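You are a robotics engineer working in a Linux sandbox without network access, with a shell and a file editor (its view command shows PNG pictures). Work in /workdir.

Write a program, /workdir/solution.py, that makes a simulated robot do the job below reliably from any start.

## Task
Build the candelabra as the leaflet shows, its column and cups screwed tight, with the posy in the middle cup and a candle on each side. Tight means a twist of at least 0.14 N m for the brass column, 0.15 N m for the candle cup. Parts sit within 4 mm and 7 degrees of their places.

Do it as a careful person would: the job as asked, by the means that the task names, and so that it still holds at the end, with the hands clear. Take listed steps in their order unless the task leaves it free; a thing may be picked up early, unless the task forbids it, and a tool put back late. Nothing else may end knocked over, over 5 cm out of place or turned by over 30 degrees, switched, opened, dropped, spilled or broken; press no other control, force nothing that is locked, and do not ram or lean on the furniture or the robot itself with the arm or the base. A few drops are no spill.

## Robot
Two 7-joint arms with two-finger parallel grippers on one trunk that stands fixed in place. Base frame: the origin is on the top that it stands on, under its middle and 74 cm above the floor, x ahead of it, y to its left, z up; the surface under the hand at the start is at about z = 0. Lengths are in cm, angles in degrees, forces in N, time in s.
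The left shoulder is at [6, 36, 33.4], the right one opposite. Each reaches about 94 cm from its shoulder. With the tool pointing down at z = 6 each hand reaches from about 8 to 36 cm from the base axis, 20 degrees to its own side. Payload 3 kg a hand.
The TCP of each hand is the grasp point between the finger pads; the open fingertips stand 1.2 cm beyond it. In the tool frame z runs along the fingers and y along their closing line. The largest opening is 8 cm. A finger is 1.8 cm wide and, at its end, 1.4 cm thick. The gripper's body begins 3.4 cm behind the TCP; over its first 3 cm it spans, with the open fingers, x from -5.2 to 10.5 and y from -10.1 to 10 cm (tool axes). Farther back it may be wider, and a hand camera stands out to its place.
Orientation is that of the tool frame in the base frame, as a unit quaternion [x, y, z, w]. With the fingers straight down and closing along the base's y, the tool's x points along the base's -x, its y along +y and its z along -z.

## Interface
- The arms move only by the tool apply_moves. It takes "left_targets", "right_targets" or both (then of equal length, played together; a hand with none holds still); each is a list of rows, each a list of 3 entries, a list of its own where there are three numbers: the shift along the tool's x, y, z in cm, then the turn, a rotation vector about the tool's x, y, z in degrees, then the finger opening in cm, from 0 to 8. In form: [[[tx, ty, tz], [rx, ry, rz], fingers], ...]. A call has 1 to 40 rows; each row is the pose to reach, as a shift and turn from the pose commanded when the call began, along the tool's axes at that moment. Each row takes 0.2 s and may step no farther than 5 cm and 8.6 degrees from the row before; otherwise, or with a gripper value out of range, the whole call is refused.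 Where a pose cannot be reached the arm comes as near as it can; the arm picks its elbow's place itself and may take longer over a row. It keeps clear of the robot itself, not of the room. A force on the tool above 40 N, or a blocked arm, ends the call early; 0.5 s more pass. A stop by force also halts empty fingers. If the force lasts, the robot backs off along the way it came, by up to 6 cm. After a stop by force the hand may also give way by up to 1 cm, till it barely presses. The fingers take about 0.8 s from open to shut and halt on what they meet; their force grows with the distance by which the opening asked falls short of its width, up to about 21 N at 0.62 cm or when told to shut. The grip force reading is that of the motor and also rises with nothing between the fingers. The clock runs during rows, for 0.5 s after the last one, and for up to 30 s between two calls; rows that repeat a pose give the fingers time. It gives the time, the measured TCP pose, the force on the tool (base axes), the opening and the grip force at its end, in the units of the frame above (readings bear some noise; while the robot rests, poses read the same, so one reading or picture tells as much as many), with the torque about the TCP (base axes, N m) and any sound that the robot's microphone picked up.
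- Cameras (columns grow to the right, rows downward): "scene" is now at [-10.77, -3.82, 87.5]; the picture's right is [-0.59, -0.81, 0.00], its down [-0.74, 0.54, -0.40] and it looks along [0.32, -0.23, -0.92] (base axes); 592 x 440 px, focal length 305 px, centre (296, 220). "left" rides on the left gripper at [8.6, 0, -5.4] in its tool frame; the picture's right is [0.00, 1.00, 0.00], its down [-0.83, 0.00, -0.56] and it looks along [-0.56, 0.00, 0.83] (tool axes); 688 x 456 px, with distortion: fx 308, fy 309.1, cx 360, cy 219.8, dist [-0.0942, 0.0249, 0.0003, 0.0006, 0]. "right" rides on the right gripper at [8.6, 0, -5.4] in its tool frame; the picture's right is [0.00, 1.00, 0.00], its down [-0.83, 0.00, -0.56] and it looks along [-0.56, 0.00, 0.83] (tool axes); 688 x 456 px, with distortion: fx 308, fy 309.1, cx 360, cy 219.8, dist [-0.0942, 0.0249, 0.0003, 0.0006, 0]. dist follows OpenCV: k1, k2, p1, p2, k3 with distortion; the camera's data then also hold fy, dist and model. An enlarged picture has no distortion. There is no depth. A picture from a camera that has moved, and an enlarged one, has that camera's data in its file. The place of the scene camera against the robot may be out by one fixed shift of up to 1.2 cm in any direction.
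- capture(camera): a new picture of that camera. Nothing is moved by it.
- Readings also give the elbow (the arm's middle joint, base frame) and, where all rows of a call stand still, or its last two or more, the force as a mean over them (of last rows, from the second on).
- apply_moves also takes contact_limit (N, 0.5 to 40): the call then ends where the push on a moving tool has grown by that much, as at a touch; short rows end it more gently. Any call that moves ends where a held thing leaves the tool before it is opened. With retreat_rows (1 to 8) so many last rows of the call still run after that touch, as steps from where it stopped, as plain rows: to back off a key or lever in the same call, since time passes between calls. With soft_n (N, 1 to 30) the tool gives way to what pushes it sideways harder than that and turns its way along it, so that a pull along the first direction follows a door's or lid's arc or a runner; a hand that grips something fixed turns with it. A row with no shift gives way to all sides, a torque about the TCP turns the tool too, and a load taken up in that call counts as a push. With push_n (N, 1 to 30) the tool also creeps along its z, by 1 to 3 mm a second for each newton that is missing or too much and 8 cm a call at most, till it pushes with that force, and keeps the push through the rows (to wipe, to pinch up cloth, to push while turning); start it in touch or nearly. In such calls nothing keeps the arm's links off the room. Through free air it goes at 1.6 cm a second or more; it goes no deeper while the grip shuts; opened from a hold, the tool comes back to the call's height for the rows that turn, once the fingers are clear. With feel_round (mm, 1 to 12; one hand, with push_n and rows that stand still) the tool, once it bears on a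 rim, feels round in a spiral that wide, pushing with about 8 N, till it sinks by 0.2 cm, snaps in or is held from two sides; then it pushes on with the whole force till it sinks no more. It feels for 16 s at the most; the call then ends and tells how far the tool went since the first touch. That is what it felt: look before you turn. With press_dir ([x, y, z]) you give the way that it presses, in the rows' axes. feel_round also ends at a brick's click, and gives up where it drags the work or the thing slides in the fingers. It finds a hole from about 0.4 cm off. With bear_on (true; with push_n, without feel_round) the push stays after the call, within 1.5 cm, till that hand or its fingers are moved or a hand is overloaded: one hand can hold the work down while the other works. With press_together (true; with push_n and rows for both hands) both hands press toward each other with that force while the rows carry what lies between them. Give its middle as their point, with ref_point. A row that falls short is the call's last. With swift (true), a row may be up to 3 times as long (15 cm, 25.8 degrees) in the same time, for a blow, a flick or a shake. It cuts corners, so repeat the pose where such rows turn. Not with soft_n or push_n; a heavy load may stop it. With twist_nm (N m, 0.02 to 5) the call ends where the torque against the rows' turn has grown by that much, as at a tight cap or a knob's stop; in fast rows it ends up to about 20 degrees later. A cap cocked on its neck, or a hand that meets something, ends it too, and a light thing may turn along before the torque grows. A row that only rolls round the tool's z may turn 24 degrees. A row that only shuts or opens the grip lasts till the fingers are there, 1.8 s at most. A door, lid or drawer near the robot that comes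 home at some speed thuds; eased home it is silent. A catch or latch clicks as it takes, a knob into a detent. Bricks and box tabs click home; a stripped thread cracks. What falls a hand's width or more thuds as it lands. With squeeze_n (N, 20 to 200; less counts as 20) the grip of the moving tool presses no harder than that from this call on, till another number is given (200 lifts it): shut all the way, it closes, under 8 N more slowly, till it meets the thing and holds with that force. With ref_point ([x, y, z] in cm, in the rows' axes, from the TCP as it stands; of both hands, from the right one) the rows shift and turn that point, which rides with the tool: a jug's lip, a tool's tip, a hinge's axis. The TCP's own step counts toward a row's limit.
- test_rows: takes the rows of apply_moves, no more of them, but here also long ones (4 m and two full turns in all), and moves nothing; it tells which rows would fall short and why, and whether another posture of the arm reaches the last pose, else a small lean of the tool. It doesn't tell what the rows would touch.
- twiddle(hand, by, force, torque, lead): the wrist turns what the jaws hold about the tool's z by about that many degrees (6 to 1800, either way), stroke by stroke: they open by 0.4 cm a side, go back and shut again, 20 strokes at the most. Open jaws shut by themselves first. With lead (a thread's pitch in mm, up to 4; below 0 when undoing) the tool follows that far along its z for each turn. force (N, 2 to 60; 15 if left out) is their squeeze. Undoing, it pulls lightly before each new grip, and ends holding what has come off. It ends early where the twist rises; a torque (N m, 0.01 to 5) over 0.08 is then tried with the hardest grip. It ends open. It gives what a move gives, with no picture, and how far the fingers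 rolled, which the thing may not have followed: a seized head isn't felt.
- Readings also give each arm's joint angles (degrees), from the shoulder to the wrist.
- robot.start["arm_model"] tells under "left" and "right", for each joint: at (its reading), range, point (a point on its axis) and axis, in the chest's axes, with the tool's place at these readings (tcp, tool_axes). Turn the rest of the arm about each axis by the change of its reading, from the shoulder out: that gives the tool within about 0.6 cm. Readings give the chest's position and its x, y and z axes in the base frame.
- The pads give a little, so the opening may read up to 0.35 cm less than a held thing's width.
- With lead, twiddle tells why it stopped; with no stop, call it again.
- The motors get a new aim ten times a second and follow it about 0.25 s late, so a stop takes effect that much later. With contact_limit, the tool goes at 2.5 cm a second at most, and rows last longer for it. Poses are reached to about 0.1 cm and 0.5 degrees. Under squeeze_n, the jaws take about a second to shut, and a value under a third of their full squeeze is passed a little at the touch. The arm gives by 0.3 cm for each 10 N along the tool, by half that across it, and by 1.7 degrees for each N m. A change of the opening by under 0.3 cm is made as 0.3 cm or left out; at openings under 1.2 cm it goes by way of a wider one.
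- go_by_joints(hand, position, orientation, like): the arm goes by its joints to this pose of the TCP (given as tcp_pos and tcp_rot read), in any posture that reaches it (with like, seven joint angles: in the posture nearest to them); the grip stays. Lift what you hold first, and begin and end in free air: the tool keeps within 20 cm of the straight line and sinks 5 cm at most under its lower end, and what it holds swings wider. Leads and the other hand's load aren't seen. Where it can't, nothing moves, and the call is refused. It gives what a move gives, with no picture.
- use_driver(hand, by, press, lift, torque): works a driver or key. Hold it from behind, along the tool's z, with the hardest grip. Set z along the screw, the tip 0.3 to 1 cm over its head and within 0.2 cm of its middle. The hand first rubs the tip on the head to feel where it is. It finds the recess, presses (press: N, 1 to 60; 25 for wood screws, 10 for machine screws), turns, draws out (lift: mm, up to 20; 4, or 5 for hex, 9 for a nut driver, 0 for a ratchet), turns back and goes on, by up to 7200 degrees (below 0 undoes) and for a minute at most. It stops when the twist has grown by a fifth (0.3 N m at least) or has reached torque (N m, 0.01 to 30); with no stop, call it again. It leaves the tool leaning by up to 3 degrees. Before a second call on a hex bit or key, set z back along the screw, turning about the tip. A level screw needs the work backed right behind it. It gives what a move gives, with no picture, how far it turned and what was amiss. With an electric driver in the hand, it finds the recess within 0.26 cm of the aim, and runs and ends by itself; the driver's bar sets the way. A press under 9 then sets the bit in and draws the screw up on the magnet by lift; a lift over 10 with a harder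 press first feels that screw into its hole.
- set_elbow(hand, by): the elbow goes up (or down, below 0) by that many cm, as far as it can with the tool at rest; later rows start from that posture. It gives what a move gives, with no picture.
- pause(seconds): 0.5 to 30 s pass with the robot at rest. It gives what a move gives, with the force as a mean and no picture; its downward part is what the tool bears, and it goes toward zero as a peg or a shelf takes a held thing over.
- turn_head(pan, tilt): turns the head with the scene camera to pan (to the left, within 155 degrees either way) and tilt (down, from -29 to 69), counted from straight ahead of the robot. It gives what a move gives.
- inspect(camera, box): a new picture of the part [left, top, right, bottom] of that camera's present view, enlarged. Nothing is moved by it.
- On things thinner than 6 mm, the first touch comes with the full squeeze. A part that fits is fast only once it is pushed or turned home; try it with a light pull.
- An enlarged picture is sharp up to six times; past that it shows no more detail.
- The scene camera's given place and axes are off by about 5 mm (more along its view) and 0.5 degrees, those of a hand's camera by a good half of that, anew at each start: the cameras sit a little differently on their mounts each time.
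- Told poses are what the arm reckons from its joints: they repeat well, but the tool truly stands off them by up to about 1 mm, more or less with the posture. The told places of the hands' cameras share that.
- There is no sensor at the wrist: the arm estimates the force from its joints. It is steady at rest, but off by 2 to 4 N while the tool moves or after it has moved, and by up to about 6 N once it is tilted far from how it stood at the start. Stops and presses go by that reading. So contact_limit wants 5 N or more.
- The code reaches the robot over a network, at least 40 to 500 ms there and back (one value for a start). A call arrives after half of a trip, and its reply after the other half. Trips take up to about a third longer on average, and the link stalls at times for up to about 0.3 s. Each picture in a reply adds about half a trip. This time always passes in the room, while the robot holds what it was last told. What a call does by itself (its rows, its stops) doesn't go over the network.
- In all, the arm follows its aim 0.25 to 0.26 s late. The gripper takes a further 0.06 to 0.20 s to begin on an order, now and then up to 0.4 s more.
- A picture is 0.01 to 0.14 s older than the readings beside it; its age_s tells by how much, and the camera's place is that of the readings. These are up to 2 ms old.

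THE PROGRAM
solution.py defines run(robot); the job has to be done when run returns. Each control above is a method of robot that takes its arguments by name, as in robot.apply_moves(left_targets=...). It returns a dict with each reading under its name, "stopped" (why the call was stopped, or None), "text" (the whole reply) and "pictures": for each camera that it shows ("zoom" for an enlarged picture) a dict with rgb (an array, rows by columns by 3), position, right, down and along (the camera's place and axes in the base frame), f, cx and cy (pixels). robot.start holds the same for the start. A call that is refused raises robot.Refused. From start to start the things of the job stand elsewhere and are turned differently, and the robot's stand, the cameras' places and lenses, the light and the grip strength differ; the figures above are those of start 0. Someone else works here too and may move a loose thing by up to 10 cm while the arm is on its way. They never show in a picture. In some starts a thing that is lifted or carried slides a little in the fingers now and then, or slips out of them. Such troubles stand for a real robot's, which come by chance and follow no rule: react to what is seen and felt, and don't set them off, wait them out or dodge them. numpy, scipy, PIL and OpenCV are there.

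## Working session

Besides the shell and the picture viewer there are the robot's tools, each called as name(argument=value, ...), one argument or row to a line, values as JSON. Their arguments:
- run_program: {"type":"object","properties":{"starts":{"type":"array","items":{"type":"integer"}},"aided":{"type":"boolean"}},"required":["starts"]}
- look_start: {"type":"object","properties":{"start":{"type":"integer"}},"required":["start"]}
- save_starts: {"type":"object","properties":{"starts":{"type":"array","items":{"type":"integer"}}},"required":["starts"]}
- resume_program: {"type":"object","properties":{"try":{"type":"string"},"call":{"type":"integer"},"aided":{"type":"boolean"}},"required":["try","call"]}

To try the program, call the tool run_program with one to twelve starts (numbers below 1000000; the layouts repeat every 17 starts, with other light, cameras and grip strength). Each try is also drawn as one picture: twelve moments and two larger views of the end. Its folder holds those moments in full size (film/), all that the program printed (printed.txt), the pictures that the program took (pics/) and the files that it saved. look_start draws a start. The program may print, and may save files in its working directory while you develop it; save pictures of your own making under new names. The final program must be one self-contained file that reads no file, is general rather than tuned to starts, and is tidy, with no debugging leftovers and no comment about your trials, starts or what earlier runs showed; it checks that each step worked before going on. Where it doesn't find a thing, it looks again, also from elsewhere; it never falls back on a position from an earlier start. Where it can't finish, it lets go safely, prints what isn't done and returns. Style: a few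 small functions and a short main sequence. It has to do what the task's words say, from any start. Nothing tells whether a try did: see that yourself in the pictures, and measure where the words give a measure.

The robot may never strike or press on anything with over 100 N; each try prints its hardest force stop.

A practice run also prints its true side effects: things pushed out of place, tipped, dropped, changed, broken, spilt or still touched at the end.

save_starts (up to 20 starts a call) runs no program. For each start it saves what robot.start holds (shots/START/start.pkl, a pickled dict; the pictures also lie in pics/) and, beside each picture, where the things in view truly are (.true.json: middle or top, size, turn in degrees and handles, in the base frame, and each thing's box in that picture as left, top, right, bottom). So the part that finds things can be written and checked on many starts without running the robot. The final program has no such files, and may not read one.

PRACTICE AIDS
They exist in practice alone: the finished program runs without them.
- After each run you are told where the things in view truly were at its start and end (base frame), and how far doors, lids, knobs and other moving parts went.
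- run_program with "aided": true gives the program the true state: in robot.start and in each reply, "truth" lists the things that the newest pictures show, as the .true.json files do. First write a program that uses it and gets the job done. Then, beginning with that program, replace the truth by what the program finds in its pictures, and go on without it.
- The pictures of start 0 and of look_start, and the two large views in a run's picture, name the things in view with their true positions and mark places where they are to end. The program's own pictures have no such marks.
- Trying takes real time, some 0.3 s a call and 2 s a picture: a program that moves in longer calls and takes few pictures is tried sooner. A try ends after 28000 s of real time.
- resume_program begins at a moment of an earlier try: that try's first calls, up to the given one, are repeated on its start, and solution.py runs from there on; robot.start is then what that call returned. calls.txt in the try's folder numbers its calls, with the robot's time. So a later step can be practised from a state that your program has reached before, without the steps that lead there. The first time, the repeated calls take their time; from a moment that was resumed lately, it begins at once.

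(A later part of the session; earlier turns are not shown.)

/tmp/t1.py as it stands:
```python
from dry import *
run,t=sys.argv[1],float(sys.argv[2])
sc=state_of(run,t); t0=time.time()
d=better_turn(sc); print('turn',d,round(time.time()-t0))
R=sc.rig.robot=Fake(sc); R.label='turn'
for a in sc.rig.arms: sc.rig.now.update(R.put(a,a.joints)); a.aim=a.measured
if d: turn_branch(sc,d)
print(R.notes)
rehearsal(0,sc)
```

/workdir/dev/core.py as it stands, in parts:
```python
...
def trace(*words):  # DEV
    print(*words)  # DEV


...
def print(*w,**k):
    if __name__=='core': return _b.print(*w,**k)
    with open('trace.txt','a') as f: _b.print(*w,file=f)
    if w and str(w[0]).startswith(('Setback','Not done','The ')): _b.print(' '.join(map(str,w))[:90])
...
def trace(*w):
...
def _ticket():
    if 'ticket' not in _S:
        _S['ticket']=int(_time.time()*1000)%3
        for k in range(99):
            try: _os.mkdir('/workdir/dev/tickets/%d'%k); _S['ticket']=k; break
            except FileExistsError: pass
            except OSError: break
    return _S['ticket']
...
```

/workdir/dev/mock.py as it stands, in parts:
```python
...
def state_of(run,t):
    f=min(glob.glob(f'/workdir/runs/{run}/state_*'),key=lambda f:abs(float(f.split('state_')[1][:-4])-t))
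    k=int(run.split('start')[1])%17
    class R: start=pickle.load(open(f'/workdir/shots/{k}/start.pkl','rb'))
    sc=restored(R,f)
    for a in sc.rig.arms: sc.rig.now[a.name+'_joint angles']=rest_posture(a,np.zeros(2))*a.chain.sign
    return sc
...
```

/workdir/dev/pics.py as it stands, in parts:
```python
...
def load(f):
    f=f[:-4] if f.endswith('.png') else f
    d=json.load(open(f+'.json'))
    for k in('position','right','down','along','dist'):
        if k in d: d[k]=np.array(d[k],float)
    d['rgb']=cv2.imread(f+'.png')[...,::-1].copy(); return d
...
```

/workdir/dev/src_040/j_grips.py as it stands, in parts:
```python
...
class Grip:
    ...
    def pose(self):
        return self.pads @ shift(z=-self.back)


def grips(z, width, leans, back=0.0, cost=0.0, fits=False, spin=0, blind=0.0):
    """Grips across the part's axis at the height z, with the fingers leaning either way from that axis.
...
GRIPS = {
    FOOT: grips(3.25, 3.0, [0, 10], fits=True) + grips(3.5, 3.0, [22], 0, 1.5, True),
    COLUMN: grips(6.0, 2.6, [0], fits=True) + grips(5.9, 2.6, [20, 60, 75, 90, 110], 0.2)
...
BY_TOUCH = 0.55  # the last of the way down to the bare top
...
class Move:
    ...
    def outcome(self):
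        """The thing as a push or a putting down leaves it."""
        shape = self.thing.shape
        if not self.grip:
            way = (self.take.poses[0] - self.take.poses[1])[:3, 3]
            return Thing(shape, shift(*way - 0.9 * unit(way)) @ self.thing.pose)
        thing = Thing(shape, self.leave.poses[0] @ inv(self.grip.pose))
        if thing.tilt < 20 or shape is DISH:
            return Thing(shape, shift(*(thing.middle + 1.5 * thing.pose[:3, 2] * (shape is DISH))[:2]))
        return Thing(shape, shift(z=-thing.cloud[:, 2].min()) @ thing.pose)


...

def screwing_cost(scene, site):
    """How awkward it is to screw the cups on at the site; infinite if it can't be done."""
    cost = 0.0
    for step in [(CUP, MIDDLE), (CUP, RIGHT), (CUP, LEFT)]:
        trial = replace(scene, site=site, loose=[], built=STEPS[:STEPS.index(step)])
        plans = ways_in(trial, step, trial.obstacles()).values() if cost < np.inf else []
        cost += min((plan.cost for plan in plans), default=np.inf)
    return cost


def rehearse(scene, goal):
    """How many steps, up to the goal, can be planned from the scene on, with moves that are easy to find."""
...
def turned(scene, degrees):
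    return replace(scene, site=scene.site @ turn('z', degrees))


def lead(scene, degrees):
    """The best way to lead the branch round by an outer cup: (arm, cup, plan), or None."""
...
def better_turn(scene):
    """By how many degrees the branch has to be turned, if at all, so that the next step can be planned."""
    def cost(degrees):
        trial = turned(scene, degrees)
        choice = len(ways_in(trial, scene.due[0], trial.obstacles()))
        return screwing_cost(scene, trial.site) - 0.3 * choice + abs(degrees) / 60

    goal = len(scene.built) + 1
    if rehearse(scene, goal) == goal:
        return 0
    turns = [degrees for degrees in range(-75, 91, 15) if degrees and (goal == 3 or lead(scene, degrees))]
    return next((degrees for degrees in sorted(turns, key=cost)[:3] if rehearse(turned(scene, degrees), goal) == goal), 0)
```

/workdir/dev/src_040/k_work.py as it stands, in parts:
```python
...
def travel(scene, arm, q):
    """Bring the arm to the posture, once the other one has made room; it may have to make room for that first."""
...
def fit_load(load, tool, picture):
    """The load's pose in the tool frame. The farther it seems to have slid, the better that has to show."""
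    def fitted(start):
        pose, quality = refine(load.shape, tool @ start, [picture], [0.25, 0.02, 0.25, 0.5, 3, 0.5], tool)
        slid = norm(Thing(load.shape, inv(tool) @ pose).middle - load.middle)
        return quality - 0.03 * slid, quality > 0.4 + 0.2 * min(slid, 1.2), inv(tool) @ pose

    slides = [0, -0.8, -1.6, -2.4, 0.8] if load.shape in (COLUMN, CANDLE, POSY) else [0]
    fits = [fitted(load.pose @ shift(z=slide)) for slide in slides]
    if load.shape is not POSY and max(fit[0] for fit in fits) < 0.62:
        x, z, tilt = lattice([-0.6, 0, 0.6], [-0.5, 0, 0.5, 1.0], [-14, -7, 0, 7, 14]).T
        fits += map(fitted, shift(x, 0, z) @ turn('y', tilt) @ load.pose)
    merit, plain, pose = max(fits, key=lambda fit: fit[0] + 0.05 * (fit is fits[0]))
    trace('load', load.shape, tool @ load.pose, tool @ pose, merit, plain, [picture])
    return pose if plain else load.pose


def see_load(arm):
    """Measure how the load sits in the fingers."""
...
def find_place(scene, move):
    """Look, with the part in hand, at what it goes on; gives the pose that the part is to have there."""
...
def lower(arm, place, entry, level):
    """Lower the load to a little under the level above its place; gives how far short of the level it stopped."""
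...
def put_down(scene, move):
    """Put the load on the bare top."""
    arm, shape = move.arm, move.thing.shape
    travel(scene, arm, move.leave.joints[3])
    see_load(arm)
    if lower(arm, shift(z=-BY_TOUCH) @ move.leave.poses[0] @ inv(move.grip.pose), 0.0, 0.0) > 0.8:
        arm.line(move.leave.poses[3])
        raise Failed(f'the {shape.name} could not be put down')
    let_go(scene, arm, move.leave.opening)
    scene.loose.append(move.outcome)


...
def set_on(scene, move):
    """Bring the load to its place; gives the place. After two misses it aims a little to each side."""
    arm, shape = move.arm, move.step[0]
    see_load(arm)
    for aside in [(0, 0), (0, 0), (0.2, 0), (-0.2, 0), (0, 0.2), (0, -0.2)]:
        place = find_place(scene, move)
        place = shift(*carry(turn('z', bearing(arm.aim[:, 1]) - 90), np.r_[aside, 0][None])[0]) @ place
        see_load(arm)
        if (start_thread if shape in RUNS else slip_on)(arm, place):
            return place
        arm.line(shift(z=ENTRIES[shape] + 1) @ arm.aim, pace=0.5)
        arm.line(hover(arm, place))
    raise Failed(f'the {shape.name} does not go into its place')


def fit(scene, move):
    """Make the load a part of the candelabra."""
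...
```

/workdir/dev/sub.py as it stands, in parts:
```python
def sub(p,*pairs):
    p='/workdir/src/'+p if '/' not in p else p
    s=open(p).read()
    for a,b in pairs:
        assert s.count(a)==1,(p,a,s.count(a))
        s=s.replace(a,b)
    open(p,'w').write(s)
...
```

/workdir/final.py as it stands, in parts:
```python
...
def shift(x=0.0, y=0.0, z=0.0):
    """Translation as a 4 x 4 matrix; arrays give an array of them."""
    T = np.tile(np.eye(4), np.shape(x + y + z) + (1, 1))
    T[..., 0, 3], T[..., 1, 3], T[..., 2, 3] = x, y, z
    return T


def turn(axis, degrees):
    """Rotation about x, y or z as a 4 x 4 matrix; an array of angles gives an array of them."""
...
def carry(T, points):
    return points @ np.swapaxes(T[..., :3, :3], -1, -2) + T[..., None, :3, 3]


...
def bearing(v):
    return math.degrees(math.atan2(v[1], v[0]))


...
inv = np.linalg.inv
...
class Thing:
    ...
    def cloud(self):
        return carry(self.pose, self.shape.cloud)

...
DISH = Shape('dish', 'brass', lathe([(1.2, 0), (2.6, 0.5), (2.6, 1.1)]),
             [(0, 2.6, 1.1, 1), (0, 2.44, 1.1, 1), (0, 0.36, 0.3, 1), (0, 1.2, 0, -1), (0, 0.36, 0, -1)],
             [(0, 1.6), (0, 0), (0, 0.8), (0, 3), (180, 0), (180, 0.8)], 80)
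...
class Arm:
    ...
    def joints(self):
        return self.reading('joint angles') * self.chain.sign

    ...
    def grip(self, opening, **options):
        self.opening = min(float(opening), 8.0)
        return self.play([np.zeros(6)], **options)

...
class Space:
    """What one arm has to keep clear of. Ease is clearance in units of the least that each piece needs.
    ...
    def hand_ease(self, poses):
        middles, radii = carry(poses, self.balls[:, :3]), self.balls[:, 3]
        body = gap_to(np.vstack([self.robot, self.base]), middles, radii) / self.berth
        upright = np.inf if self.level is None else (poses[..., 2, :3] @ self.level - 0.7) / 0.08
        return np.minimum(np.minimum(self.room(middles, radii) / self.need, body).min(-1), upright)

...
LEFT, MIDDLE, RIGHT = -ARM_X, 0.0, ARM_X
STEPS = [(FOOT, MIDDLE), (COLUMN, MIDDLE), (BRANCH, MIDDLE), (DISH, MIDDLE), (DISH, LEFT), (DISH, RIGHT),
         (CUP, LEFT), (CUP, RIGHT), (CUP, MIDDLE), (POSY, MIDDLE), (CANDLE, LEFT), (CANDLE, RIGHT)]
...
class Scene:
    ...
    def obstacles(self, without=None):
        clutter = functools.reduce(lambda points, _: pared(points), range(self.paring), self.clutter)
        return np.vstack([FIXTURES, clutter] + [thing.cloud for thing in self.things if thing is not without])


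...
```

```bash
cd /workdir && echo 68; dev/lg 040_start68 170 70 260 | grep -v astray | head -16; echo 70; dev/lg 040_start70 170 70 290 | grep -v astray | head -16; echo 84; dev/lg 040_start84 170 240 320 | grep -v astray | head -12; grep -B7 -A3 "was lost" runs/040_start84/trace.txt | grep -v astray | cut -c1-190
```

```text
68
[ 113] look foot [ 24.1 -22.19 1.72] moved [ 0.04 0.03 -0. ] 0.0deg q 0.02 x 0.35 err [-1.2 -5.69 0.02]
Setback: the foot is not where it was seen
[ 196] survey 196.1 [('foot', 25.3, -16.3, 1.8, 0), ('branch', 28.1, -37.9, 3.6, 0), ('dish', 17.8, 1.3, 2.1, 0), ('dish', 10.9, -0.1, 2.2, 0), ('dish', 24.6, 2.7, 2.1, 0
[ 196] site [40. -6.] 75 4.23 7 12
[ 196] MOVE foot [ 25.3 -16.3 1.8] right lean 10 z3.2 -> 0.0 cost 6.0 cpu 310
[ 233] look foot [ 25.29 -16.39 1.7 ] moved [ 0.02 -0.04 -0.08] 0.0deg q 0.95 x 0.98 err [-0.01 0.11 0. ]
[ 238] gap 2.96 3.0
[ 246] load foot [39.95 -6.03 4.66] moved [ 0.01 -0.09 -0.12] 0.4deg q 0.75 x 1.00 err [-0.15 0.07 -0.04]
[ 246] load foot [39.97 -6.07 4.64] moved [ 0.01 0.01 -0. ] 0.1deg q 0.77 x 1.00 err [-0.03 0.03 -0.06]
[ 251] lowered -0.03 [ 2.3 0.6 -10.6] row 8 (right hand): touch
[ 253] sight foot [39.95 -5.96 1.7 ] moved [-0.05 0.04 0. ] 0.2deg q 0.94 x 0.97 err [-0.15 0.04 0. ]
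[ 253] MOVE column [ 12.6 -16.2 1.5] left lean -90 z2.8 -> ('station', array([ 25. , -14.3, 2.4])) cost 2.5 cpu 326
70
[ 111] look column [ 3.54 15.32 1.42] moved [ 0.03 0.13 -0. ] 1.4deg q 0.97 x 0.86 err [0.04 0.02 0.02]
[ 117] gap 2.58 2.6
[ 131] load column [ 43.1 -34.44 3.91] moved [ 0.06 0.04 -0.06] 0.6deg q 0.92 x 1.00 err [ 0.1 -0.14 0.01]
[ 135] lowered -0.0 [ 1.5 -0.3 0.3] row 7 (right hand): touch
[ 138] MOVE column [ 43. -34.5 1.4] right lean -52 z5.9 -> ('station', array([ 43.1, -34.1, 6.8])) cost 13.1 cpu 152
[ 152] look column [ 43.28 -34.63 1.43] moved [ 0.28 -0.13 0.01] 0.1deg q 0.87 x 0.90 err [ 0.28 -0.13 0.03]
[ 158] gap 2.55 2.6
[ 173] load column [ 43.07 -34.22 6.15] moved [0.08 0.3 0.12] 13.9deg q 0.52 x 1.00 err [0.17 0.18 0.15]
[ 178] lowered 0.87 [ 1.8 -2.7 -0.1] row 1 (right hand): touch
[ 178] lowered 0.85 [ 2.5 -2.3 -1.3] row 1 (right hand): touch
Setback: the column could not be put down
[ 243] survey 242.7 [('branch', 28.5, 2.3, 3.5, 0), ('dish', 39.2, 24.9, 2.1, 0), ('dish', 32.2, 24.5, 2.1, 0), ('dish', 25.1, 24.0, 2.1, 0), ('cup', 40.9, 16.1, 2.5, 0),
[ 243] MOVE column [ 43.3 -34.6 1.4] right lean -52 z5.9 -> ('station', array([ 22. , -14.6, 6.8])) cost 17.0 cpu 179
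[ 272] load column [ 22.01 -15.13 6.18] moved [ 0. -0.36 -0.01] 13.4deg q 0.68 x 1.00 err [ 0.11 -0.03 0.08]
[ 277] lowered 0.11 [ 1.6 -2.9 2.9] row 5 (right hand): touch
[ 278] lowered 0.11 [ 1.2 -2.5 2.7] row 4 (right hand): touch
84
[ 244] stroke 89.6 twist -0.01 F [ 0.8 -7.4 9.5] [15.16 0.87 3.02] 0.5 spring -0.04 abs -0.07
[ 244] yaw 159.0 [15.3, 0.9, 6.5] 0 err [-0.11 -0.06 -0.05]
[ 251] stroke 90.3 twist -0.04 F [ 1.3 -10.8 11. ] [15.16 0.82 2.95] 0.5 spring -0.0 abs -0.09
[ 251] yaw 68.0 [15.2, 0.9, 6.4] 0 err [-0.13 -0.06 0.03]
[ 258] stroke 90.0 twist -0.03 F [ -1.2 -16. 20.8] [15.04 0.82 2.94] 0.5 spring -0.0 abs -0.1
[ 258] yaw -30.0 [15.1, 0.9, 6.4] 0 err [-0.13 -0.07 0. ]
[ 264] stroke 89.7 twist 0.01 F [ -0.4 -17.3 20.9] [14.95 0.81 2.9 ] 0.5 spring 0.11 abs -0.08
[ 264] yaw -120.0 [14.9, 0.8, 6.4] 0 err [-0.05 0.02 -0.03]
[ 272] stroke 89.9 twist 0.05 F [ -4.6 -12.3 14.4] [14.82 0.8 2.87] 0.5 spring 0.0 abs -0.06
[ 272] yaw 150.0 [14.5, 1.3, 6.3] 0 err [-0.1 -0.01 0.05]
[ 279] stroke 90.2 twist 0.04 F [ -3.7 -15.9 18.1] [14.38 1.27 2.85] 0.5 spring -0.05 abs -0.01
[ 279] yaw 60.0 [14.4, 1.4, 6.3] 0 err [-0.12 -0.07 0.03]
[  882] MOVE cup [22.3 30.2  2.5] right lean 0 z2.5 -> 0.0 cost 11.6 cpu 261
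[  896]   look cup [22.25 30.26  2.51] moved [-0.05  0.04  0.01] 0.0deg q 0.92 x 0.86 err [-0.25 -0.04  0.01]
[  903]   gap 2.88 2.9
      >> go_by_joints heard: thud
[  932]   sight cup [17.68  9.68 15.38] moved [ 0.06 -0.   -0.17] 0.5deg q 0.84 x 0.88 err [-0.02 -0.02 -0.12]
Setback: the cup was lost
[ 1013]   there dish 0.0 0.88 0.96
[ 1013]   survey 1012.8 [('cup', 34.3, 17.3, 1.5, 90), ('candle', 31.9, -17.7, 7.1, 0), ('candle', 38.6, -18.0, 7.1, 0), ('posy', 8.8, -12.4, 2.0, 78)]
[ 1013] MOVE cup [34.3 17.3  1.5] left lean 130 z1.5 -> ('station', array([30. , -3. ,  2.4])) cost 3.4 cpu 289
--
[ 1350] MOVE cup [29.4 -3.   1.7] right lean 0 z2.5 -> ('station', array([29.5, -3. ,  3. ])) cost 23.9 cpu 379
[ 1378]   load cup [29.47 -3.03  4.27] moved [ 0.04 -0.01  0.01] 0.4deg q 0.97 x 1.00 err [-0.13 -0.03 -0.03]
[ 1382]   lowered 0.03 [-3.3 -1.5  1.1] row 7 (right hand): touch
[ 1384] MOVE cup [29.5 -3.   1.7] left lean 0 z2.5 -> 0.0 cost 11.4 cpu 390
[ 1419]   look cup [29.58 -3.04  1.71] moved [ 0.08 -0.04  0.01] 0.0deg q 0.87 x 0.73 err [-0.12 -0.04  0.01]
[ 1425]   gap 2.79 2.9
[ 1455]   sight cup [17.42  9.59 15.63] moved [-0.2  -0.03  0.08] 0.5deg q 0.71 x 0.92 err [-0.28 -0.11  0.13]
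Setback: the cup was lost
[ 1547]   there dish 0.0 0.89 0.96
[ 1547]   survey 1547.2 [('cup', 30.5, -3.1, 1.7, 0), ('candle', 31.9, -17.7, 7.1, 0), ('candle', 38.7, -18.0, 7.1, 0), ('posy', 8.8, -12.4, 2.0, 78)]
[ 1547] MOVE cup [30.5 -3.1  1.7] left lean 0 z2.5 -> 0.0 cost 15.8 cpu 414
```

```bash
cd /workdir && dev/lg 040_start73 150 424 500 | grep -v "astray\|survey" | head -18; echo; grep -h "on stud" runs/040_*/trace.txt | awk '{$1="";print}' | sed 's/.*on stud//' | cut -c1-24 | tr '\n' ';' ; echo; for r in 70 77 81; do echo == $r; awk '/FLIP/{f=1} f{print; n++} n>26{exit}' runs/040_start$r/trace.txt | grep -v "astray\|there\|lowered\|load " | cut -c1-150 | head -13; done
```

```text
[ 424] MOVE column [20.7 -3. 3.5] right lean 0 z6.0 -> 0.0 cost 10.2 cpu 227
[ 450] load column [ 39.96 -22.42 10.08] moved [-0.03 0.01 0. ] 0.3deg q 0.97 x 1.00 err [-0.04 0.08 -0.02]
[ 456] support foot [ 39.83 -22.42 1.7 ] moved [-0.15 0.13 -0. ] 0.1deg q 0.84 x 0.00 err [-0.07 0.08 -0. ]
[ 456] tip [0. 0. 0.01] 0.77
[ 456] load column [ 39.99 -22.5 9.92] moved [ 0. 0. -0.] 0.0deg q 0.96 x 1.00 err [-0.11 0.1 0.02]
[ 461] lowered -0.01 [ 1. -2. -1.7] row 10 (right hand): touch
[ 465] sight foot [ 39.78 -22.31 1.7 ] moved [-0.05 0.1 -0.01] 0.1deg q 0.96 x 0.97 err [-0.12 0.09 -0. ]
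[ 465] on stud [ 0.03 -0.03 0.49] [-0.04 0.06 0.47]
[ 467] sight column [ 39.75 -22.21 6.4 ] moved [-0.08 0.21 0.02] 0.0deg q 0.64 x 0.00 err [-0.15 0.19 -0.2 ]
[ 474] stroke 89.7 twist -0.05 F [-4.2 -4.6 12. ] [ 39.75 -22.21 2.9 ] 0.0 spring 0.0 abs -0.07
[ 474] yaw -150.0 [39.8, -22.3, 6.6] 0 err [-0.02 -0.01 -0.03]
[ 481] stroke 90.6 twist 0.06 F [-2.8 -8.5 11.7] [ 39.78 -22.31 3.07] 0.0 spring -0.16 abs -0.02
[ 481] yaw 120.0 [39.8, -22.3, 6.5] 0 err [-0.09 0.02 0.04]
[ 489] stroke 89.7 twist 0.0 F [-3.1 -7.7 14.4] [ 39.72 -22.27 3.04] 0.0 spring 0.0 abs -0.06
[ 489] yaw 30.0 [39.8, -22.2, 6.5] 0 err [-0.09 0.05 0. ]
[ 496] stroke 89.8 twist 0.02 F [-3. -4.9 11.8] [ 39.72 -22.15 3. ] 0.1 spring 0.0 abs -0.18
[ 496] yaw -60.0 [39.8, -22.1, 6.5] 0 err [-0.11 -0.02 -0.03]

 [-0.02 0.02 0.54] [-0.0; [-0.15 0.05 0.39] [-0.0; [-0. 0.1 0.41] [ 0.06 -; [-0.09 0.08 0.4 ] [-0.0; [ 0.02 -0. 0.54] [ 0.25; [-0.02 -0.06 0.42] [ 0.; [-0.01 -0.08 0.44] [-0.; [0.02 0.04 0.4 ] [-0.02; [ 0.02 -0.04 0.5 ] [0.0; [0.09 0.06 0.42] [-0.04; [ 0.04 -0.12 0.45] [-0.; [ 0.05 -0.03 0.42] [ 0.; [-0.09 0.06 0.67] [0.13; [-0.08 -0.04 0.4 ] [ 0.; [-0.01 0.01 0.47] [0.17; [ 0.02 -0. 0.44] [ 0.03; [-0.04 -0.02 0.72] [-0.; [-0.07 -0.07 0.74] [-0.; [-0.28 -0.28 0.79] [-0.; [ 0.01 -0.01 0.71] [-0.; [ 0.04 -0.16 0.77] [-0.; [-0.07 0.03 0.77] [-0.0; [ 0.03 -0.03 0.49] [-0.; [-0.08 -0.03 0.41] [-0.; [ 0.01 -0.24 0.66] [-0.; [-0.01 0.12 0.39] [-0.1; [-0.05 0.05 0.42] [0.01; [ 0.01 -0.07 0.51] [ 0.; [0.04 0.1 0.42] [ 0.03 ; [-0.02 0. 0.43] [-0.12 ; [0.05 0.04 0.64] [-0.07; [0.04 0.03 0.4 ] [ 0. -; [0.02 0. 0.52] [-0.04 0; [-0.03 -0.08 0.41] [0. ; [ 0. -0.03 0.46] [0.09 ; [-0.05 0.05 0.37] [-0.0; [ 0.05 -0.03 0.53] [ 0.; [0.04 0.01 0.4 ] [-0.09; [-0.33 -0.03 0.68] [-0.; [-0.23 0. 0.7 ] [-0.11 ; [-0.27 0.37 0.3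 ] [0.11; [0.1 0.01 0.47] [-0.04 ; [-0.05 -0.09 0.43] [-0.; [ 0. -0.03 0.51] [ 0.09; [-0.11 0.1 0.4 ] [-0.05; [-0.04 -0.04 0.5 ] [-0.; [-0.08 0.06 0.44] [ 0.1; [ 0.09 -0.02 0.51] [0.0; [-0. -0.06 0.41] [-0.02; [-0.04 -0.02 0.47] [ 0.; [-0.01 0. 0.4 ] [-0.01 ;
== 70
[  604]   FLIP
[  604] MOVE dish [25.1 24.   2.1] right lean -35 z0.9 -> ('station', array([ 36.4, -37.5,   7.5])) cost 9.1 cpu 223
[  634]   look dish [25.2 24.2  2.2] moved [0.05 0.17 0.08] 0.0deg q 0.95 x 0.78 err [-0.   0.1 -0. ]
[  642]   gap 5.01 5.2
Setback: flipped on purpose
[  725]   survey 725.4 [('dish', 37.4, -37.7, 0.5, 180), ('cup', 40.8, 16.2, 2.5, 0), ('cup', 13.9, 19.4, 1.7, 0), ('cup', 16.6, 11.7, 1.7, 0), ('cand
[  725] MOVE dish [ 37.4 -37.7   0.5] right lean 150 z-0.5 -> ('station', array([ 29.5, -11.1,   5.9])) cost 17.8 cpu 251
[  753]   look dish [ 37.64 -37.57   0.6 ] moved [0.2  0.13 0.06] 0.0deg q 0.79 x 0.75 err [ 0.04 -0.17  0.  ]
[  760]   gap 4.9 5.2
[  778] MOVE dish [ 29.5 -13.4   0.6] right lean 0 z0.9 -> 8.8 cost 7.7 cpu 260
[  793]   look dish [ 29.48 -13.59   0.55] moved [-0.02 -0.18 -0.  ] 0.0deg q 0.06 x 0.04 err [ 0.28 -4.99 -0.05]
Setback: the dish is not where it was seen
[  865]   survey 865.1 [('dish', 29.1, -8.8, 0.5, 0), ('cup', 40.9, 16.2, 2.5, 0), ('cup', 16.6, 11.6, 1.7, 0), ('cup', 13.9, 19.3, 1.7, 0), ('candle'
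== 77
[  455]   FLIP
[  455] MOVE dish [22.3 30.8  2.2] right lean -35 z0.9 -> ('station', array([ 40. , -17.1,   7.5])) cost 10.8 cpu 261
[  472]   look dish [22.62 30.98  2.15] moved [ 0.3   0.21 -0.01] 0.0deg q 0.97 x 0.79 err [ 0.02  0.08 -0.05]
[  480]   gap 4.97 5.2
Setback: flipped on purpose
[  565]   survey 564.9 [('dish', 39.7, -14.9, 0.5, 0), ('cup', 15.3, 23.5, 1.5, 90), ('cup', 36.0, 23.4, 2.5, 0), ('cup', 29.0, 23.6, 2.5, 0), ('candl
[  565] MOVE dish [ 39.7 -14.9   0.5] right lean 0 z0.9 -> 8.8 cost 5.9 cpu 285
[  591]   look dish [ 39.93 -14.93   0.58] moved [ 0.24 -0.04  0.05] 180.0deg q 0.79 x 0.89 err [ 0.03  0.07 -0.02]
[  591] MOVE dish [ 39.9 -14.9   0.6] right lean 150 z-0.5 -> ('station', array([ 43. , -27.6,   5.9])) cost 14.5 cpu 312
[  624]   look dish [ 39.93 -14.9    0.56] moved [-0.    0.03 -0.02] 0.0deg q 0.79 x 0.78 err [ 0.03  0.1  -0.04]
[  631]   gap 4.95 5.2
[  647] MOVE dish [ 43.  -29.9   0.6] right lean 0 z0.9 -> 8.8 cost 5.9 cpu 318
[  657]   look dish [ 43.   -30.05   0.55] moved [-0.   -0.14 -0.  ] 0.0deg q 0.07 x 0.05 err [-0.1  -4.95 -0.05]
== 81
[  718]   FLIP
[  718] MOVE dish [21.7 32.3  2.1] right lean -35 z0.9 -> ('station', array([12.2, 14. ,  7.5])) cost 14.2 cpu 193
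[  754]   look dish [21.8  32.55  2.23] moved [0.13 0.24 0.09] 0.0deg q 0.76 x 0.74 err [0.1  0.05 0.03]
[  763]   gap 5.12 5.2
Setback: flipped on purpose
[  867]   survey 867.4 [('dish', 13.4, 15.5, 0.6, 180), ('cup', 34.9, 16.6, 1.7, 0), ('cup', 39.8, 21.8, 1.7, 0), ('cup', 7.4, 22.2, 1.7, 0), ('candle
[  867] MOVE dish [13.4 15.5  0.6] left lean 150 z-0.5 -> ('station', array([ 9.1, 63. ,  5.9])) cost 9.6 cpu 220
[  909]   look dish [13.47 15.5   0.58] moved [ 0.1   0.02 -0.01] 0.0deg q 0.81 x 0.78 err [ 0.07 -0.1  -0.02]
[  916]   gap 5.02 5.2
[  945] MOVE dish [11.4 63.   0.6] left lean 33 z1.0 -> ('station', array([11.5, 13.4,  2.1])) cost 14.6 cpu 256
[  978]   look dish [11.58 62.96  0.55] moved [ 0.17 -0.04 -0.  ] 0.0deg q 0.07 x 0.02 err [ 4.98 -0.14 -0.05]
Setback: the dish is not where it was seen
```

```bash
cd /workdir && for r in 81 84; do echo == $r; grep -B6 "no clear way" runs/040_start$r/trace.txt | cut -c1-200; done; for r in 72 75 76; do echo == $r; grep "posy\|Setback\|turn \|eased\|gap" runs/040_start$r/trace.txt | grep -v "survey\|rehears" | awk '/MOVE posy/{f=1} f' | cut -c1-150 | head -22; done
```

```text
== 81
[  138]   gap 2.56 2.6
[  160]   load column [ 27.96 -32.97   6.14] moved [ 0.01 -0.   -0.01] 0.0deg q 0.90 x 1.00 err [-0.04  0.03  0.14]
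[  165]   lowered 0.02 [2.6 0.2 2.8] row 6 (right hand): touch
[  168] MOVE column [ 28.  -33.    3.5] left lean 0 z6.0 -> 0.0 cost 6.5 cpu 123
[  189]   astray right [-24.  -0.  24.   1.   0.  -0.  -0.] None
[  189]   replan left False
Setback: no clear way for the left arm
== 84
[ 1257]   refused right [-68.  -5.  68. 128. -14.  86. -36.] [-54.  19. 105. 122. -20.  93. -39.] [-14.  18. -13. 151. -54.  93. -11.] go_by_joints was refused: it found no way there; nothing moved
[ 1273]   astray right [ 23. -33. -33.   1.  23.  -4. -24.] None
[ 1273]   replan right True
[ 1275]   refused right [-70.  -5.  70. 128. -14.  86. -36.] [-55.  19. 106. 122. -20.  93. -39.] [-14.  18. -13. 151. -54.  93. -11.] go_by_joints was refused: it found no way there; nothing moved
[ 1291]   astray right [ 24. -34. -34.   1.  24.  -4. -25.] None
[ 1291]   replan right True
Setback: no clear way for the right arm
== 72
[ 1594] MOVE posy [  7.2 -49.5   1.9] right SHOVE ->  cost 3.1 cpu 435
[ 1640]   look posy [  7.52 -49.89   1.74] moved [ 0.33 -0.35 -0.2 ] 6.2deg q 1.00 x 1.00 err [ 0.32  0.11 -0.16]
[ 1655] MOVE posy [ 11.3 -51.3   1.7] right lean -56 z3.9 -> ('station', array([ 12.4, -13.4,   2.9])) cost 18.9 cpu 444
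[ 1669]   look posy [ 12.55 -51.8    1.75] moved [ 1.29 -0.5   0.01] 0.2deg q 0.55 x 0.62 err [ 4.15 -2.1  -0.15]
[ 1669] MOVE posy [ 12.5 -51.8   1.8] right lean 62 z3.9 -> 0.0 cost 17.4 cpu 454
[ 1697]   look posy [ 12.37 -51.35   1.81] moved [-0.17  0.46  0.06] 1.0deg q 0.80 x 0.00 err [ 3.97 -1.65 -0.09]
Setback: the posy is not where it was seen
[ 1828]   gap 2.04 2.1
[ 1887]   gap 2.01 2.1
[ 1912] MOVE posy [  8.2 -49.4   1.9] right SHOVE ->  cost -6.3 cpu 535
[ 1944]   look posy [  8.66 -49.61   1.93] moved [ 0.48 -0.17 -0.01] 1.3deg q 1.00 x 1.00 err [0.26 0.09 0.03]
[ 1962] MOVE posy [ 14.6 -50.7   1.9] right lean 62 z3.9 -> 0.0 cost 17.0 cpu 538
[ 1979]   look posy [ 14.95 -51.46   1.94] moved [ 0.39 -0.72  0.01] 0.3deg q 0.84 x 0.00 err [ 4.05 -2.26  0.04]
Setback: the posy is not where it was seen
[ 2050] MOVE posy [ 10.6 -49.2   1.9] right lean 55 z4.0 -> ('station', array([ 12.6, -13.4,   2.8])) cost 30.4 cpu 587
[ 2091]   look posy [ 11.01 -49.83   1.77] moved [ 0.44 -0.68 -0.16] 2.9deg q 1.00 x 0.15 err [ 0.11 -0.63 -0.13]
[ 2098]   gap 1.98 2.1
[ 2130]   load posy [ 13.02 -13.48   4.52] moved [0. 0. 0.] 0.0deg q -0.00 x 0.00 err [-0.18  0.02  0.32]
[ 2139] MOVE posy [ 13.  -13.5   2. ] left lean -62 z3.9 -> 0.0 cost 10.0 cpu 599
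[ 2174]   look posy [ 13.07 -13.79   1.95] moved [ 0.07 -0.29 -0.  ] 0.5deg q 0.36 x 1.00 err [0.07 0.51 0.05]
[ 2181]   gap 2.01 2.1
[ 2199]   load posy [ 38.99 -22.24  24.95] moved [-0.01  0.   -0.03] 0.3deg q 0.69 x 1.00 err [-0.11 -0.04 -0.05]
== 75
[ 1176] MOVE posy [  6.  -13.2   4.7] right lean 55 z3.9 -> ('station', array([ 36.5, -19.5,   2.9])) cost 19.2 cpu 330
[ 1207]   look posy [  6.29 -12.63   4.56] moved [ 0.28  0.53 -0.14] 4.8deg q 0.63 x 0.34 err [ 0.49  0.17 -0.14]
[ 1212]   eased [-0.04  0.18  0.56  0.03 -0.19 -0.14] [-4.5  0.8  0.9] None
[ 1213]   eased [-0.05  0.18  0.58  0.03 -0.19 -0.14] [-4.3  1.2  0.9] None
[ 1213]   gap 2.76 2.1
Setback: the posy could not be gripped
[ 1282] MOVE posy [  1.7 -16.2   1.9] right lean -75 z3.9 -> 0.0 cost 13.9 cpu 351
[ 1312]   look posy [  1.58 -16.38   1.93] moved [-0.07 -0.18 -0.01] 1.9deg q 0.99 x 1.00 err [0.08 0.02 0.03]
[ 1318]   gap 1.98 2.1
[ 1338]   load posy [24.53  0.26 25.13] moved [0.04 0.07 0.13] 0.2deg q 0.33 x 0.00 err [0.03 0.16 0.03]
[ 1339]   load posy [24.52  0.27 25.03] moved [-0.   -0.01  0.07] 0.0deg q 0.64 x 1.00 err [0.02 0.07 0.03]
[ 1350]   sight posy [24.44  0.16 19.65] moved [-0.   -0.1   0.05] 0.2deg q 0.68 x 0.91 err [-0.06 -0.24  0.05]
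[ 1395]   gap 2.01 2.1
[ 1452]   gap 2.01 2.1
[ 1548]   there posy 0.0 0.49 0.92
== 76
[ 1352] MOVE posy [  9.6 -21.3   1.9] left lean -93 z4.1 -> ('station', array([26.7, 17.3,  3. ])) cost 16.6 cpu 308
[ 1377]   look posy [  9.74 -21.24   1.92] moved [ 0.12  0.04 -0.02] 0.6deg q 0.96 x 1.00 err [-0.06  0.06  0.02]
[ 1382]   eased [ 0.07  0.01  0.33  0.49 -0.39  0.14] [-2.3  0.5  0.8] row 13 (left hand): touch
[ 1383]   eased [-0.01  0.08  0.33  0.34  0.11  0.25] [-2.6  1.4 -0.6] row 1 (left hand): touch
[ 1383]   gap 2.92 2.1
Setback: the posy could not be gripped
[ 1457] MOVE posy [  9.7 -21.2   1.9] right lean -97 z3.7 -> ('station', array([25.3, 16.5,  2.9])) cost 17.8 cpu 329
[ 1484]   look posy [  9.77 -21.34   1.91] moved [ 0.04 -0.1  -0.01] 0.2deg q 0.97 x 1.00 err [-0.03 -0.04  0.01]
[ 1489]   eased [-0.09 -0.03  0.3   0.18 -0.38  0.1 ] [-1.3 -0.3  3.9] row 13 (right hand): touch
[ 1490]   eased [-0.08 -0.01  0.3   0.22 -0.28  0.07] [-2.2 -0.3  1.8] row 1 (right hand): touch
[ 1490]   gap 2.92 2.1
Setback: the posy could not be gripped
[ 1560]   turn -75
[ 1618] MOVE posy [  9.8 -21.3   1.9] left SHOVE ->  cost 4.1 cpu 642
[ 1652]   look posy [  9.7  -21.33   1.9 ] moved [-0.08  0.01 -0.02] 0.1deg q 0.94 x 1.00 err [-0.1  -0.03 -0.  ]
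[ 1666] MOVE posy [ 11.3 -23.2   1.9] left lean -94 z3.7 -> ('station', array([26.7, 17.6,  2.9])) cost 17.2 cpu 654
[ 1684]   look posy [ 11.75 -23.28   1.9 ] moved [ 0.41 -0.08  0.01] 2.0deg q 0.94 x 1.00 err [-0.05  0.02  0.  ]
[ 1691]   gap 1.96 2.1
[ 1712]   load posy [26.49 16.71  4.33] moved [-0.02  0.13 -0.11] 0.5deg q 0.91 x 1.00 err [0.09 0.01 0.03]
[ 1719] MOVE posy [26.5 16.5  2. ] right lean -85 z3.9 -> 0.0 cost 7.5 cpu 662
[ 1752]   look posy [26.57 16.6   1.94] moved [ 0.07  0.1  -0.02] 0.7deg q 0.98 x 1.00 err [-0.03 -0.    0.04]
[ 1758]   gap 1.95 2.1
```

```bash
cd /workdir && cat > /tmp/e.py <<'E'
import sys; sys.path.insert(0,'/workdir/dev')
from sub import *
sub('j_grips.py',
("grips(3.25, 3.0, [0, 10], fits=True) + grips(3.5,","grips(3.25, 3.0, [0], fits=True) + grips(3.34, 3.0, [10], fits=True) + grips(3.5,"),
("(thing.middle + 1.5 * thing.pose[:3, 2] * (shape is DISH))","(thing.middle - 3.6 * thing.pose[:3, 2] * (shape is DISH))"),
('"""The thing as a push or a putting down leaves it."""','"""The thing as a push or a putting down leaves it. A dish on its edge topples onto its underside."""'),
('''def screwing_cost(scene, site):
    """How awkward it is to screw the cups on at the site; infinite if it can't be done."""
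    cost = 0.0
''','''def has_room(scene):
    """Whether the branch and its dishes keep clear of all that stands as high as they do."""
    others = replace(scene, built=[]).obstacles()
    line = carry(scene.site, np.linspace((LEFT, 0, 0), (RIGHT, 0, 0), 9))
    return cKDTree(others[others[:, 2] > 8, :2]).query(line[:, :2])[0].min() > 4.5


def screwing_cost(scene, site):
    """How awkward it is to screw the cups on at the site; infinite if it can't be done."""
    cost = 0.0 if has_room(replace(scene, site=site)) else np.inf
'''),
('''    """By how many degrees the branch has to be turned, if at all, so that the next step can be planned."""
''','''    """By how many degrees the branch has to be turned, if at all, so that the next and the later steps can be planned."""
    def possible(degrees):
        shares = (0.25, 0.5, 0.75, 1) if goal > 3 else (1,)
        return all(has_room(turned(scene, share * degrees)) for share in shares) and (goal == 3 or lead(scene, degrees))

'''),
('''    turns = [degrees for degrees in range(-75, 91, 15) if degrees and (goal == 3 or lead(scene, degrees))]
    return next((degrees for degrees in sorted(turns, key=cost)[:3] if rehearse(turned(scene, degrees), goal) == goal), 0)
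''','''    reached = {0: goal - 1}
    for degrees in sorted((degrees for degrees in range(-75, 91, 15) if degrees and possible(degrees)), key=cost)[:3]:
        reached[degrees] = rehearse(turned(scene, degrees), len(STEPS))
        if reached[degrees] == len(STEPS):
            break
    return max(reached, key=reached.get)
'''))
sub('k_work.py',
('''    """Put the load on the bare top."""
    arm, shape = move.arm, move.thing.shape
    travel(scene, arm, move.leave.joints[3])
    see_load(arm)
    if lower(arm, shift(z=-BY_TOUCH) @ move.leave.poses[0] @ inv(move.grip.pose), 0.0, 0.0) > 0.8:
''','''    """Put the load on the bare top. One that has turned in the fingers is righted only if the hand has room for that."""
    arm, shape = move.arm, move.thing.shape
    travel(scene, arm, move.leave.joints[3])
    see_load(arm)
    tool = shift(z=-BY_TOUCH) @ move.leave.poses[0]
    place, askew = tool @ inv(move.grip.pose), Thing(shape, tool @ arm.load.pose)
    if Space(arm, scene.obstacles(), arm.gap).hand_ease(shift(z=0.2) @ place @ inv(arm.load.pose)) < 0:
        place = shift(z=Thing(shape, place).cloud[:, 2].min() - askew.cloud[:, 2].min()) @ askew.pose
    if lower(arm, place, 0.0, 0.0) > 0.8:
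'''),
('''    for aside in [(0, 0), (0, 0), (0.2, 0), (-0.2, 0), (0, 0.2), (0, -0.2)]:
        place = find_place(scene, move)
        place = shift(*carry(turn('z', bearing(arm.aim[:, 1]) - 90), np.r_[aside, 0][None])[0]) @ place
''','''    for aside, way in [(0, 0)] * 2 + [(0.2, way) for way in (90, 270, 30, 210, 150, 330)]:
        place = find_place(scene, move)
        place = shift(*aside * turn('z', bearing(arm.aim[:, 1]) + way)[:3, 0]) @ place
'''),
("    merit, plain, pose = max(fits, key=lambda fit: fit[0] + 0.05 * (fit is fits[0]))\n    trace('load', load.shape, tool @ load.pose, tool @ pose, merit, plain, [picture])",
 "    _, plain, pose = max(fits, key=lambda fit: fit[0] + 0.05 * (fit is fits[0]))\n    trace('load', load.shape, tool @ load.pose, tool @ pose, _, plain, [picture])"),
)
E
python3 /tmp/e.py && ./build && python3 dev/strip.py && wc final.py && cat > /tmp/t9.py <<'E'
from dry import *
for run in sorted(glob.glob('/workdir/runs/040_*')+glob.glob('/workdir/runs/039_*')):
    run=run.split('/')[-1]; sc=state_of(run,0)
    o=replace(sc,built=[]).obstacles(); line=carry(sc.site,np.linspace((LEFT,0,0),(RIGHT,0,0),9))
    print(run[-2:],round(cKDTree(o[o[:,2]>8,:2]).query(line[:,:2])[0].min(),1),has_room(sc),end='; ')
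E
./py /tmp/t9.py; (timeout 420 ./py /tmp/t1.py 040_start73 656 > /tmp/o1.txt 2>&1 &); timeout 420 ./py dev/dry.py 9; cat /tmp/o1.txt
```

```text
unknown: []
unused: []
2213 lines; longest 131 ; DEV/trace left: 0
  2212  14169 109336 final.py
52 5.8 True; 55 5.8 True; 56 8.6 True; 57 12.4 True; 58 8.4 True; 61 13.7 True; 62 14.3 True; 63 8.6 True; 65 13.8 True; 66 11.1 True; 68 9.8 True; 70 4.4 False; 71 8.4 True; 72 5.8 True; 73 8.2 True; 75 8.2 True; 76 4.2 False; 77 9.0 True; 81 9.3 True; 84 5.1 True; 9 site [23. 10.] 15 (164s): SHOVE colR122*! colR-52* colR0 braR0 disR0 disR0 disR-15 cupR0 cupR0 cupL136*! cupR-42* cupR0 posL-75 canL-42 canL-42 | t 702 swings 160 cpu 334
```

```bash
cd /workdir && sed -i 's/query(line\[:, :2\])\[0\].min() > 4.5/query(line[:, :2])[0].min() > 4/' src/j_grips.py && grep -n "min() > 4" src/j_grips.py && sleep 60; cat /tmp/o1.txt; ps aux | grep t1.py | head -2; dev/lg 040_start73 150 600 700 | grep -v astray | head -20
```

```text
372:    return cKDTree(others[others[:, 2] > 8, :2]).query(line[:, :2])[0].min() > 4
turn 0 122
[]
0 site [ 40. -21.] 90 (0s): braL-90* braL-90* braL-90* braL-90* braL-90* braL-90* braL-90* braL-90* braL-90* braL-90* braL-90* braL-90* braL-90* braL-90* braL-90* braL-90* braL-90* braL-90* braL-90* braL-90* braL-90* braL-90* braL-90* braL-90* braL-90* braL-90* braL-90* braL-90* braL-90* braL-90* | t 471 swings 69 cpu 231
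agent    14381  0.0  0.0   4320  2648 ?        S    00:00   0:00 grep t1.py
[ 601] stroke 20.0 twist 0.18 F [-1.3 0.4 6.8] [ 39.57 -21.23 2.65] 0.1 spring 0.0 abs 0.08
[ 601] yaw 20.0 [39.6, -21.4, 6.1] 0 err [-0.02 0.09 0.03]
[ 608] stroke 19.6 twist 0.25 F [-1.5 0.1 7.9] [ 39.58 -21.31 2.63] 0.1 spring 0.0 abs 0.28
[ 610] yaw 17.0 [39.6, -21.4, 6.1] 0 err [-0.05 0.05 0.02]
[ 610] MOVE branch [42.6 -0.9 1.3] right lean -90 z2.5 -> ('station', array([28.5, -4.5, 2.1])) cost -0.1 cpu 235
[ 623] look branch [42.29 -1. 1.3 ] moved [-0.33 -0.05 -0.01] 0.1deg q 0.82 x 0.90 err [-0.11 0. -0. ]
[ 623] MOVE branch [42.3 -1. 1.3] right lean -80 z2.7 -> ('station', array([28.9, -4.5, 2.5])) cost -1.3 cpu 246
[ 637] look branch [42.28 -1.03 1.3 ] moved [-0.01 -0.03 0. ] 0.2deg q 0.88 x 0.88 err [-0.12 -0.03 0. ]
[ 642] gap 2.56 2.5
[ 648] load branch [29.43 -4.47 3.88] moved [-0.02 -0. 0.05] 1.2deg q 0.66 x 1.00 err [-0.17 -0.07 0.08]
[ 653] lowered 0.1 [ 3.6 0.9 -3.7] row 7 (right hand): touch
[ 656] turn 75
[ 656] MOVE branch [29.5 -4.5 1.3] right lean 65 z6.0 -> 0.0 cost 7.6 cpu 316
[ 694] look branch [29.5 -4.41 1.29] moved [0. 0.09 0.01] 0.1deg q 0.82 x 0.84 err [-0.2 0.09 -0.01]
[ 700] gap 2.35 2.4
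```

```bash
cd /workdir && cat src/g_look.py && grep -n -i "start\b\|trial\|earlier\|DEV\|debug" final.py | grep "#\|\"\"\"" | head -20; awk 'length>125' final.py | wc -l
```

```text
# ---------------------------------------------------------------- finding things

def lattice(*axes):
    return np.stack(np.meshgrid(*axes, indexing='ij'), -1).reshape(-1, len(axes))


HEADINGS = np.arange(0, 360, 15.0)
FIXTURES = np.vstack([filled(MAST_FOOT), lattice([68.0], np.arange(-90, 90, 2), np.arange(20, 90, 2)),
                      lattice(np.arange(-30, 70, 2), [-88.0, 88.0], np.arange(0, 90, 2))])
UNSEEN = np.vstack([lattice(np.arange(-20, 70, 2), np.arange(-90, 90, 2), [28.0]), FIXTURES])
LOOKOUTS = [(56, 18, 20), (33, 4, 0), (14, 15, 0), (37, 36, 0), (18, 60, 0)]  # x, y, tilt toward the robot


def hide_robot(picture, rig, arm):
    """Mark the pixels in which the arms and the mast may show."""
    own = np.column_stack([arm.chain.balls(arm.joints), Chain.RADII])
    balls = np.vstack([MAST + (-0.5, 0, 0, 0.6), own, arm_balls(arm.other, arm.other.joints)[:len(own)]]
                      + [base_balls(a) - (0, 0, 0, 1.5) for a in rig.arms])
    rows, columns = picture.covered.shape
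    rays = unit(picture.ray(lattice(np.arange(0, rows, 4), np.arange(0, columns, 4))[:, ::-1] + 1.5))
    middles = balls[:, :3] - picture.pose[:3, 3]
    along = rays @ middles.T
    hit = ((along > balls[:, 3]) & ((middles ** 2).sum(1) - along ** 2 < balls[:, 3] ** 2)).any(1)
    picture.paint([piece for piece in MAST_FOOT if picture.depth(piece).min() > 1], picture.covered)
    picture.covered |= np.kron(hit.reshape(-(-rows // 4), -1), np.ones((4, 4), np.uint8))[:rows, :columns]


def rest(arm, obstacles, spot=np.zeros(2)):
    q = rest_posture(arm, spot)
    if norm(arm_balls(arm, q) - arm_balls(arm, arm.joints)).max() > 6:
        go(arm, q, obstacles)


def overview(rig, height):
    """Pictures straight down on the whole work top from both hands."""
    pictures = []
    for arm in rig.arms:
        rest(arm.other, UNSEEN)
        for x, y, tilt in LOOKOUTS:
            poses = shift(x, arm.side * y, height) @ turn('y', tilt) @ tool_down(HEADINGS, 30) @ shift(*-MOUNT[:3, 3])
            plans = Space(arm, UNSEEN, margin=1.0).plans(poses[:, None], 1.5 * abs(np.sin(np.radians(HEADINGS))))
            if plans:
                go(arm, plans[0].joints[0], UNSEEN)
                pictures.append(arm.picture())
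                hide_robot(pictures[-1], rig, arm)
    dump_survey(pictures)  # DEV
    return pictures
874:        """Postures from start to goal between which the joints can go straight, or None.
3
```

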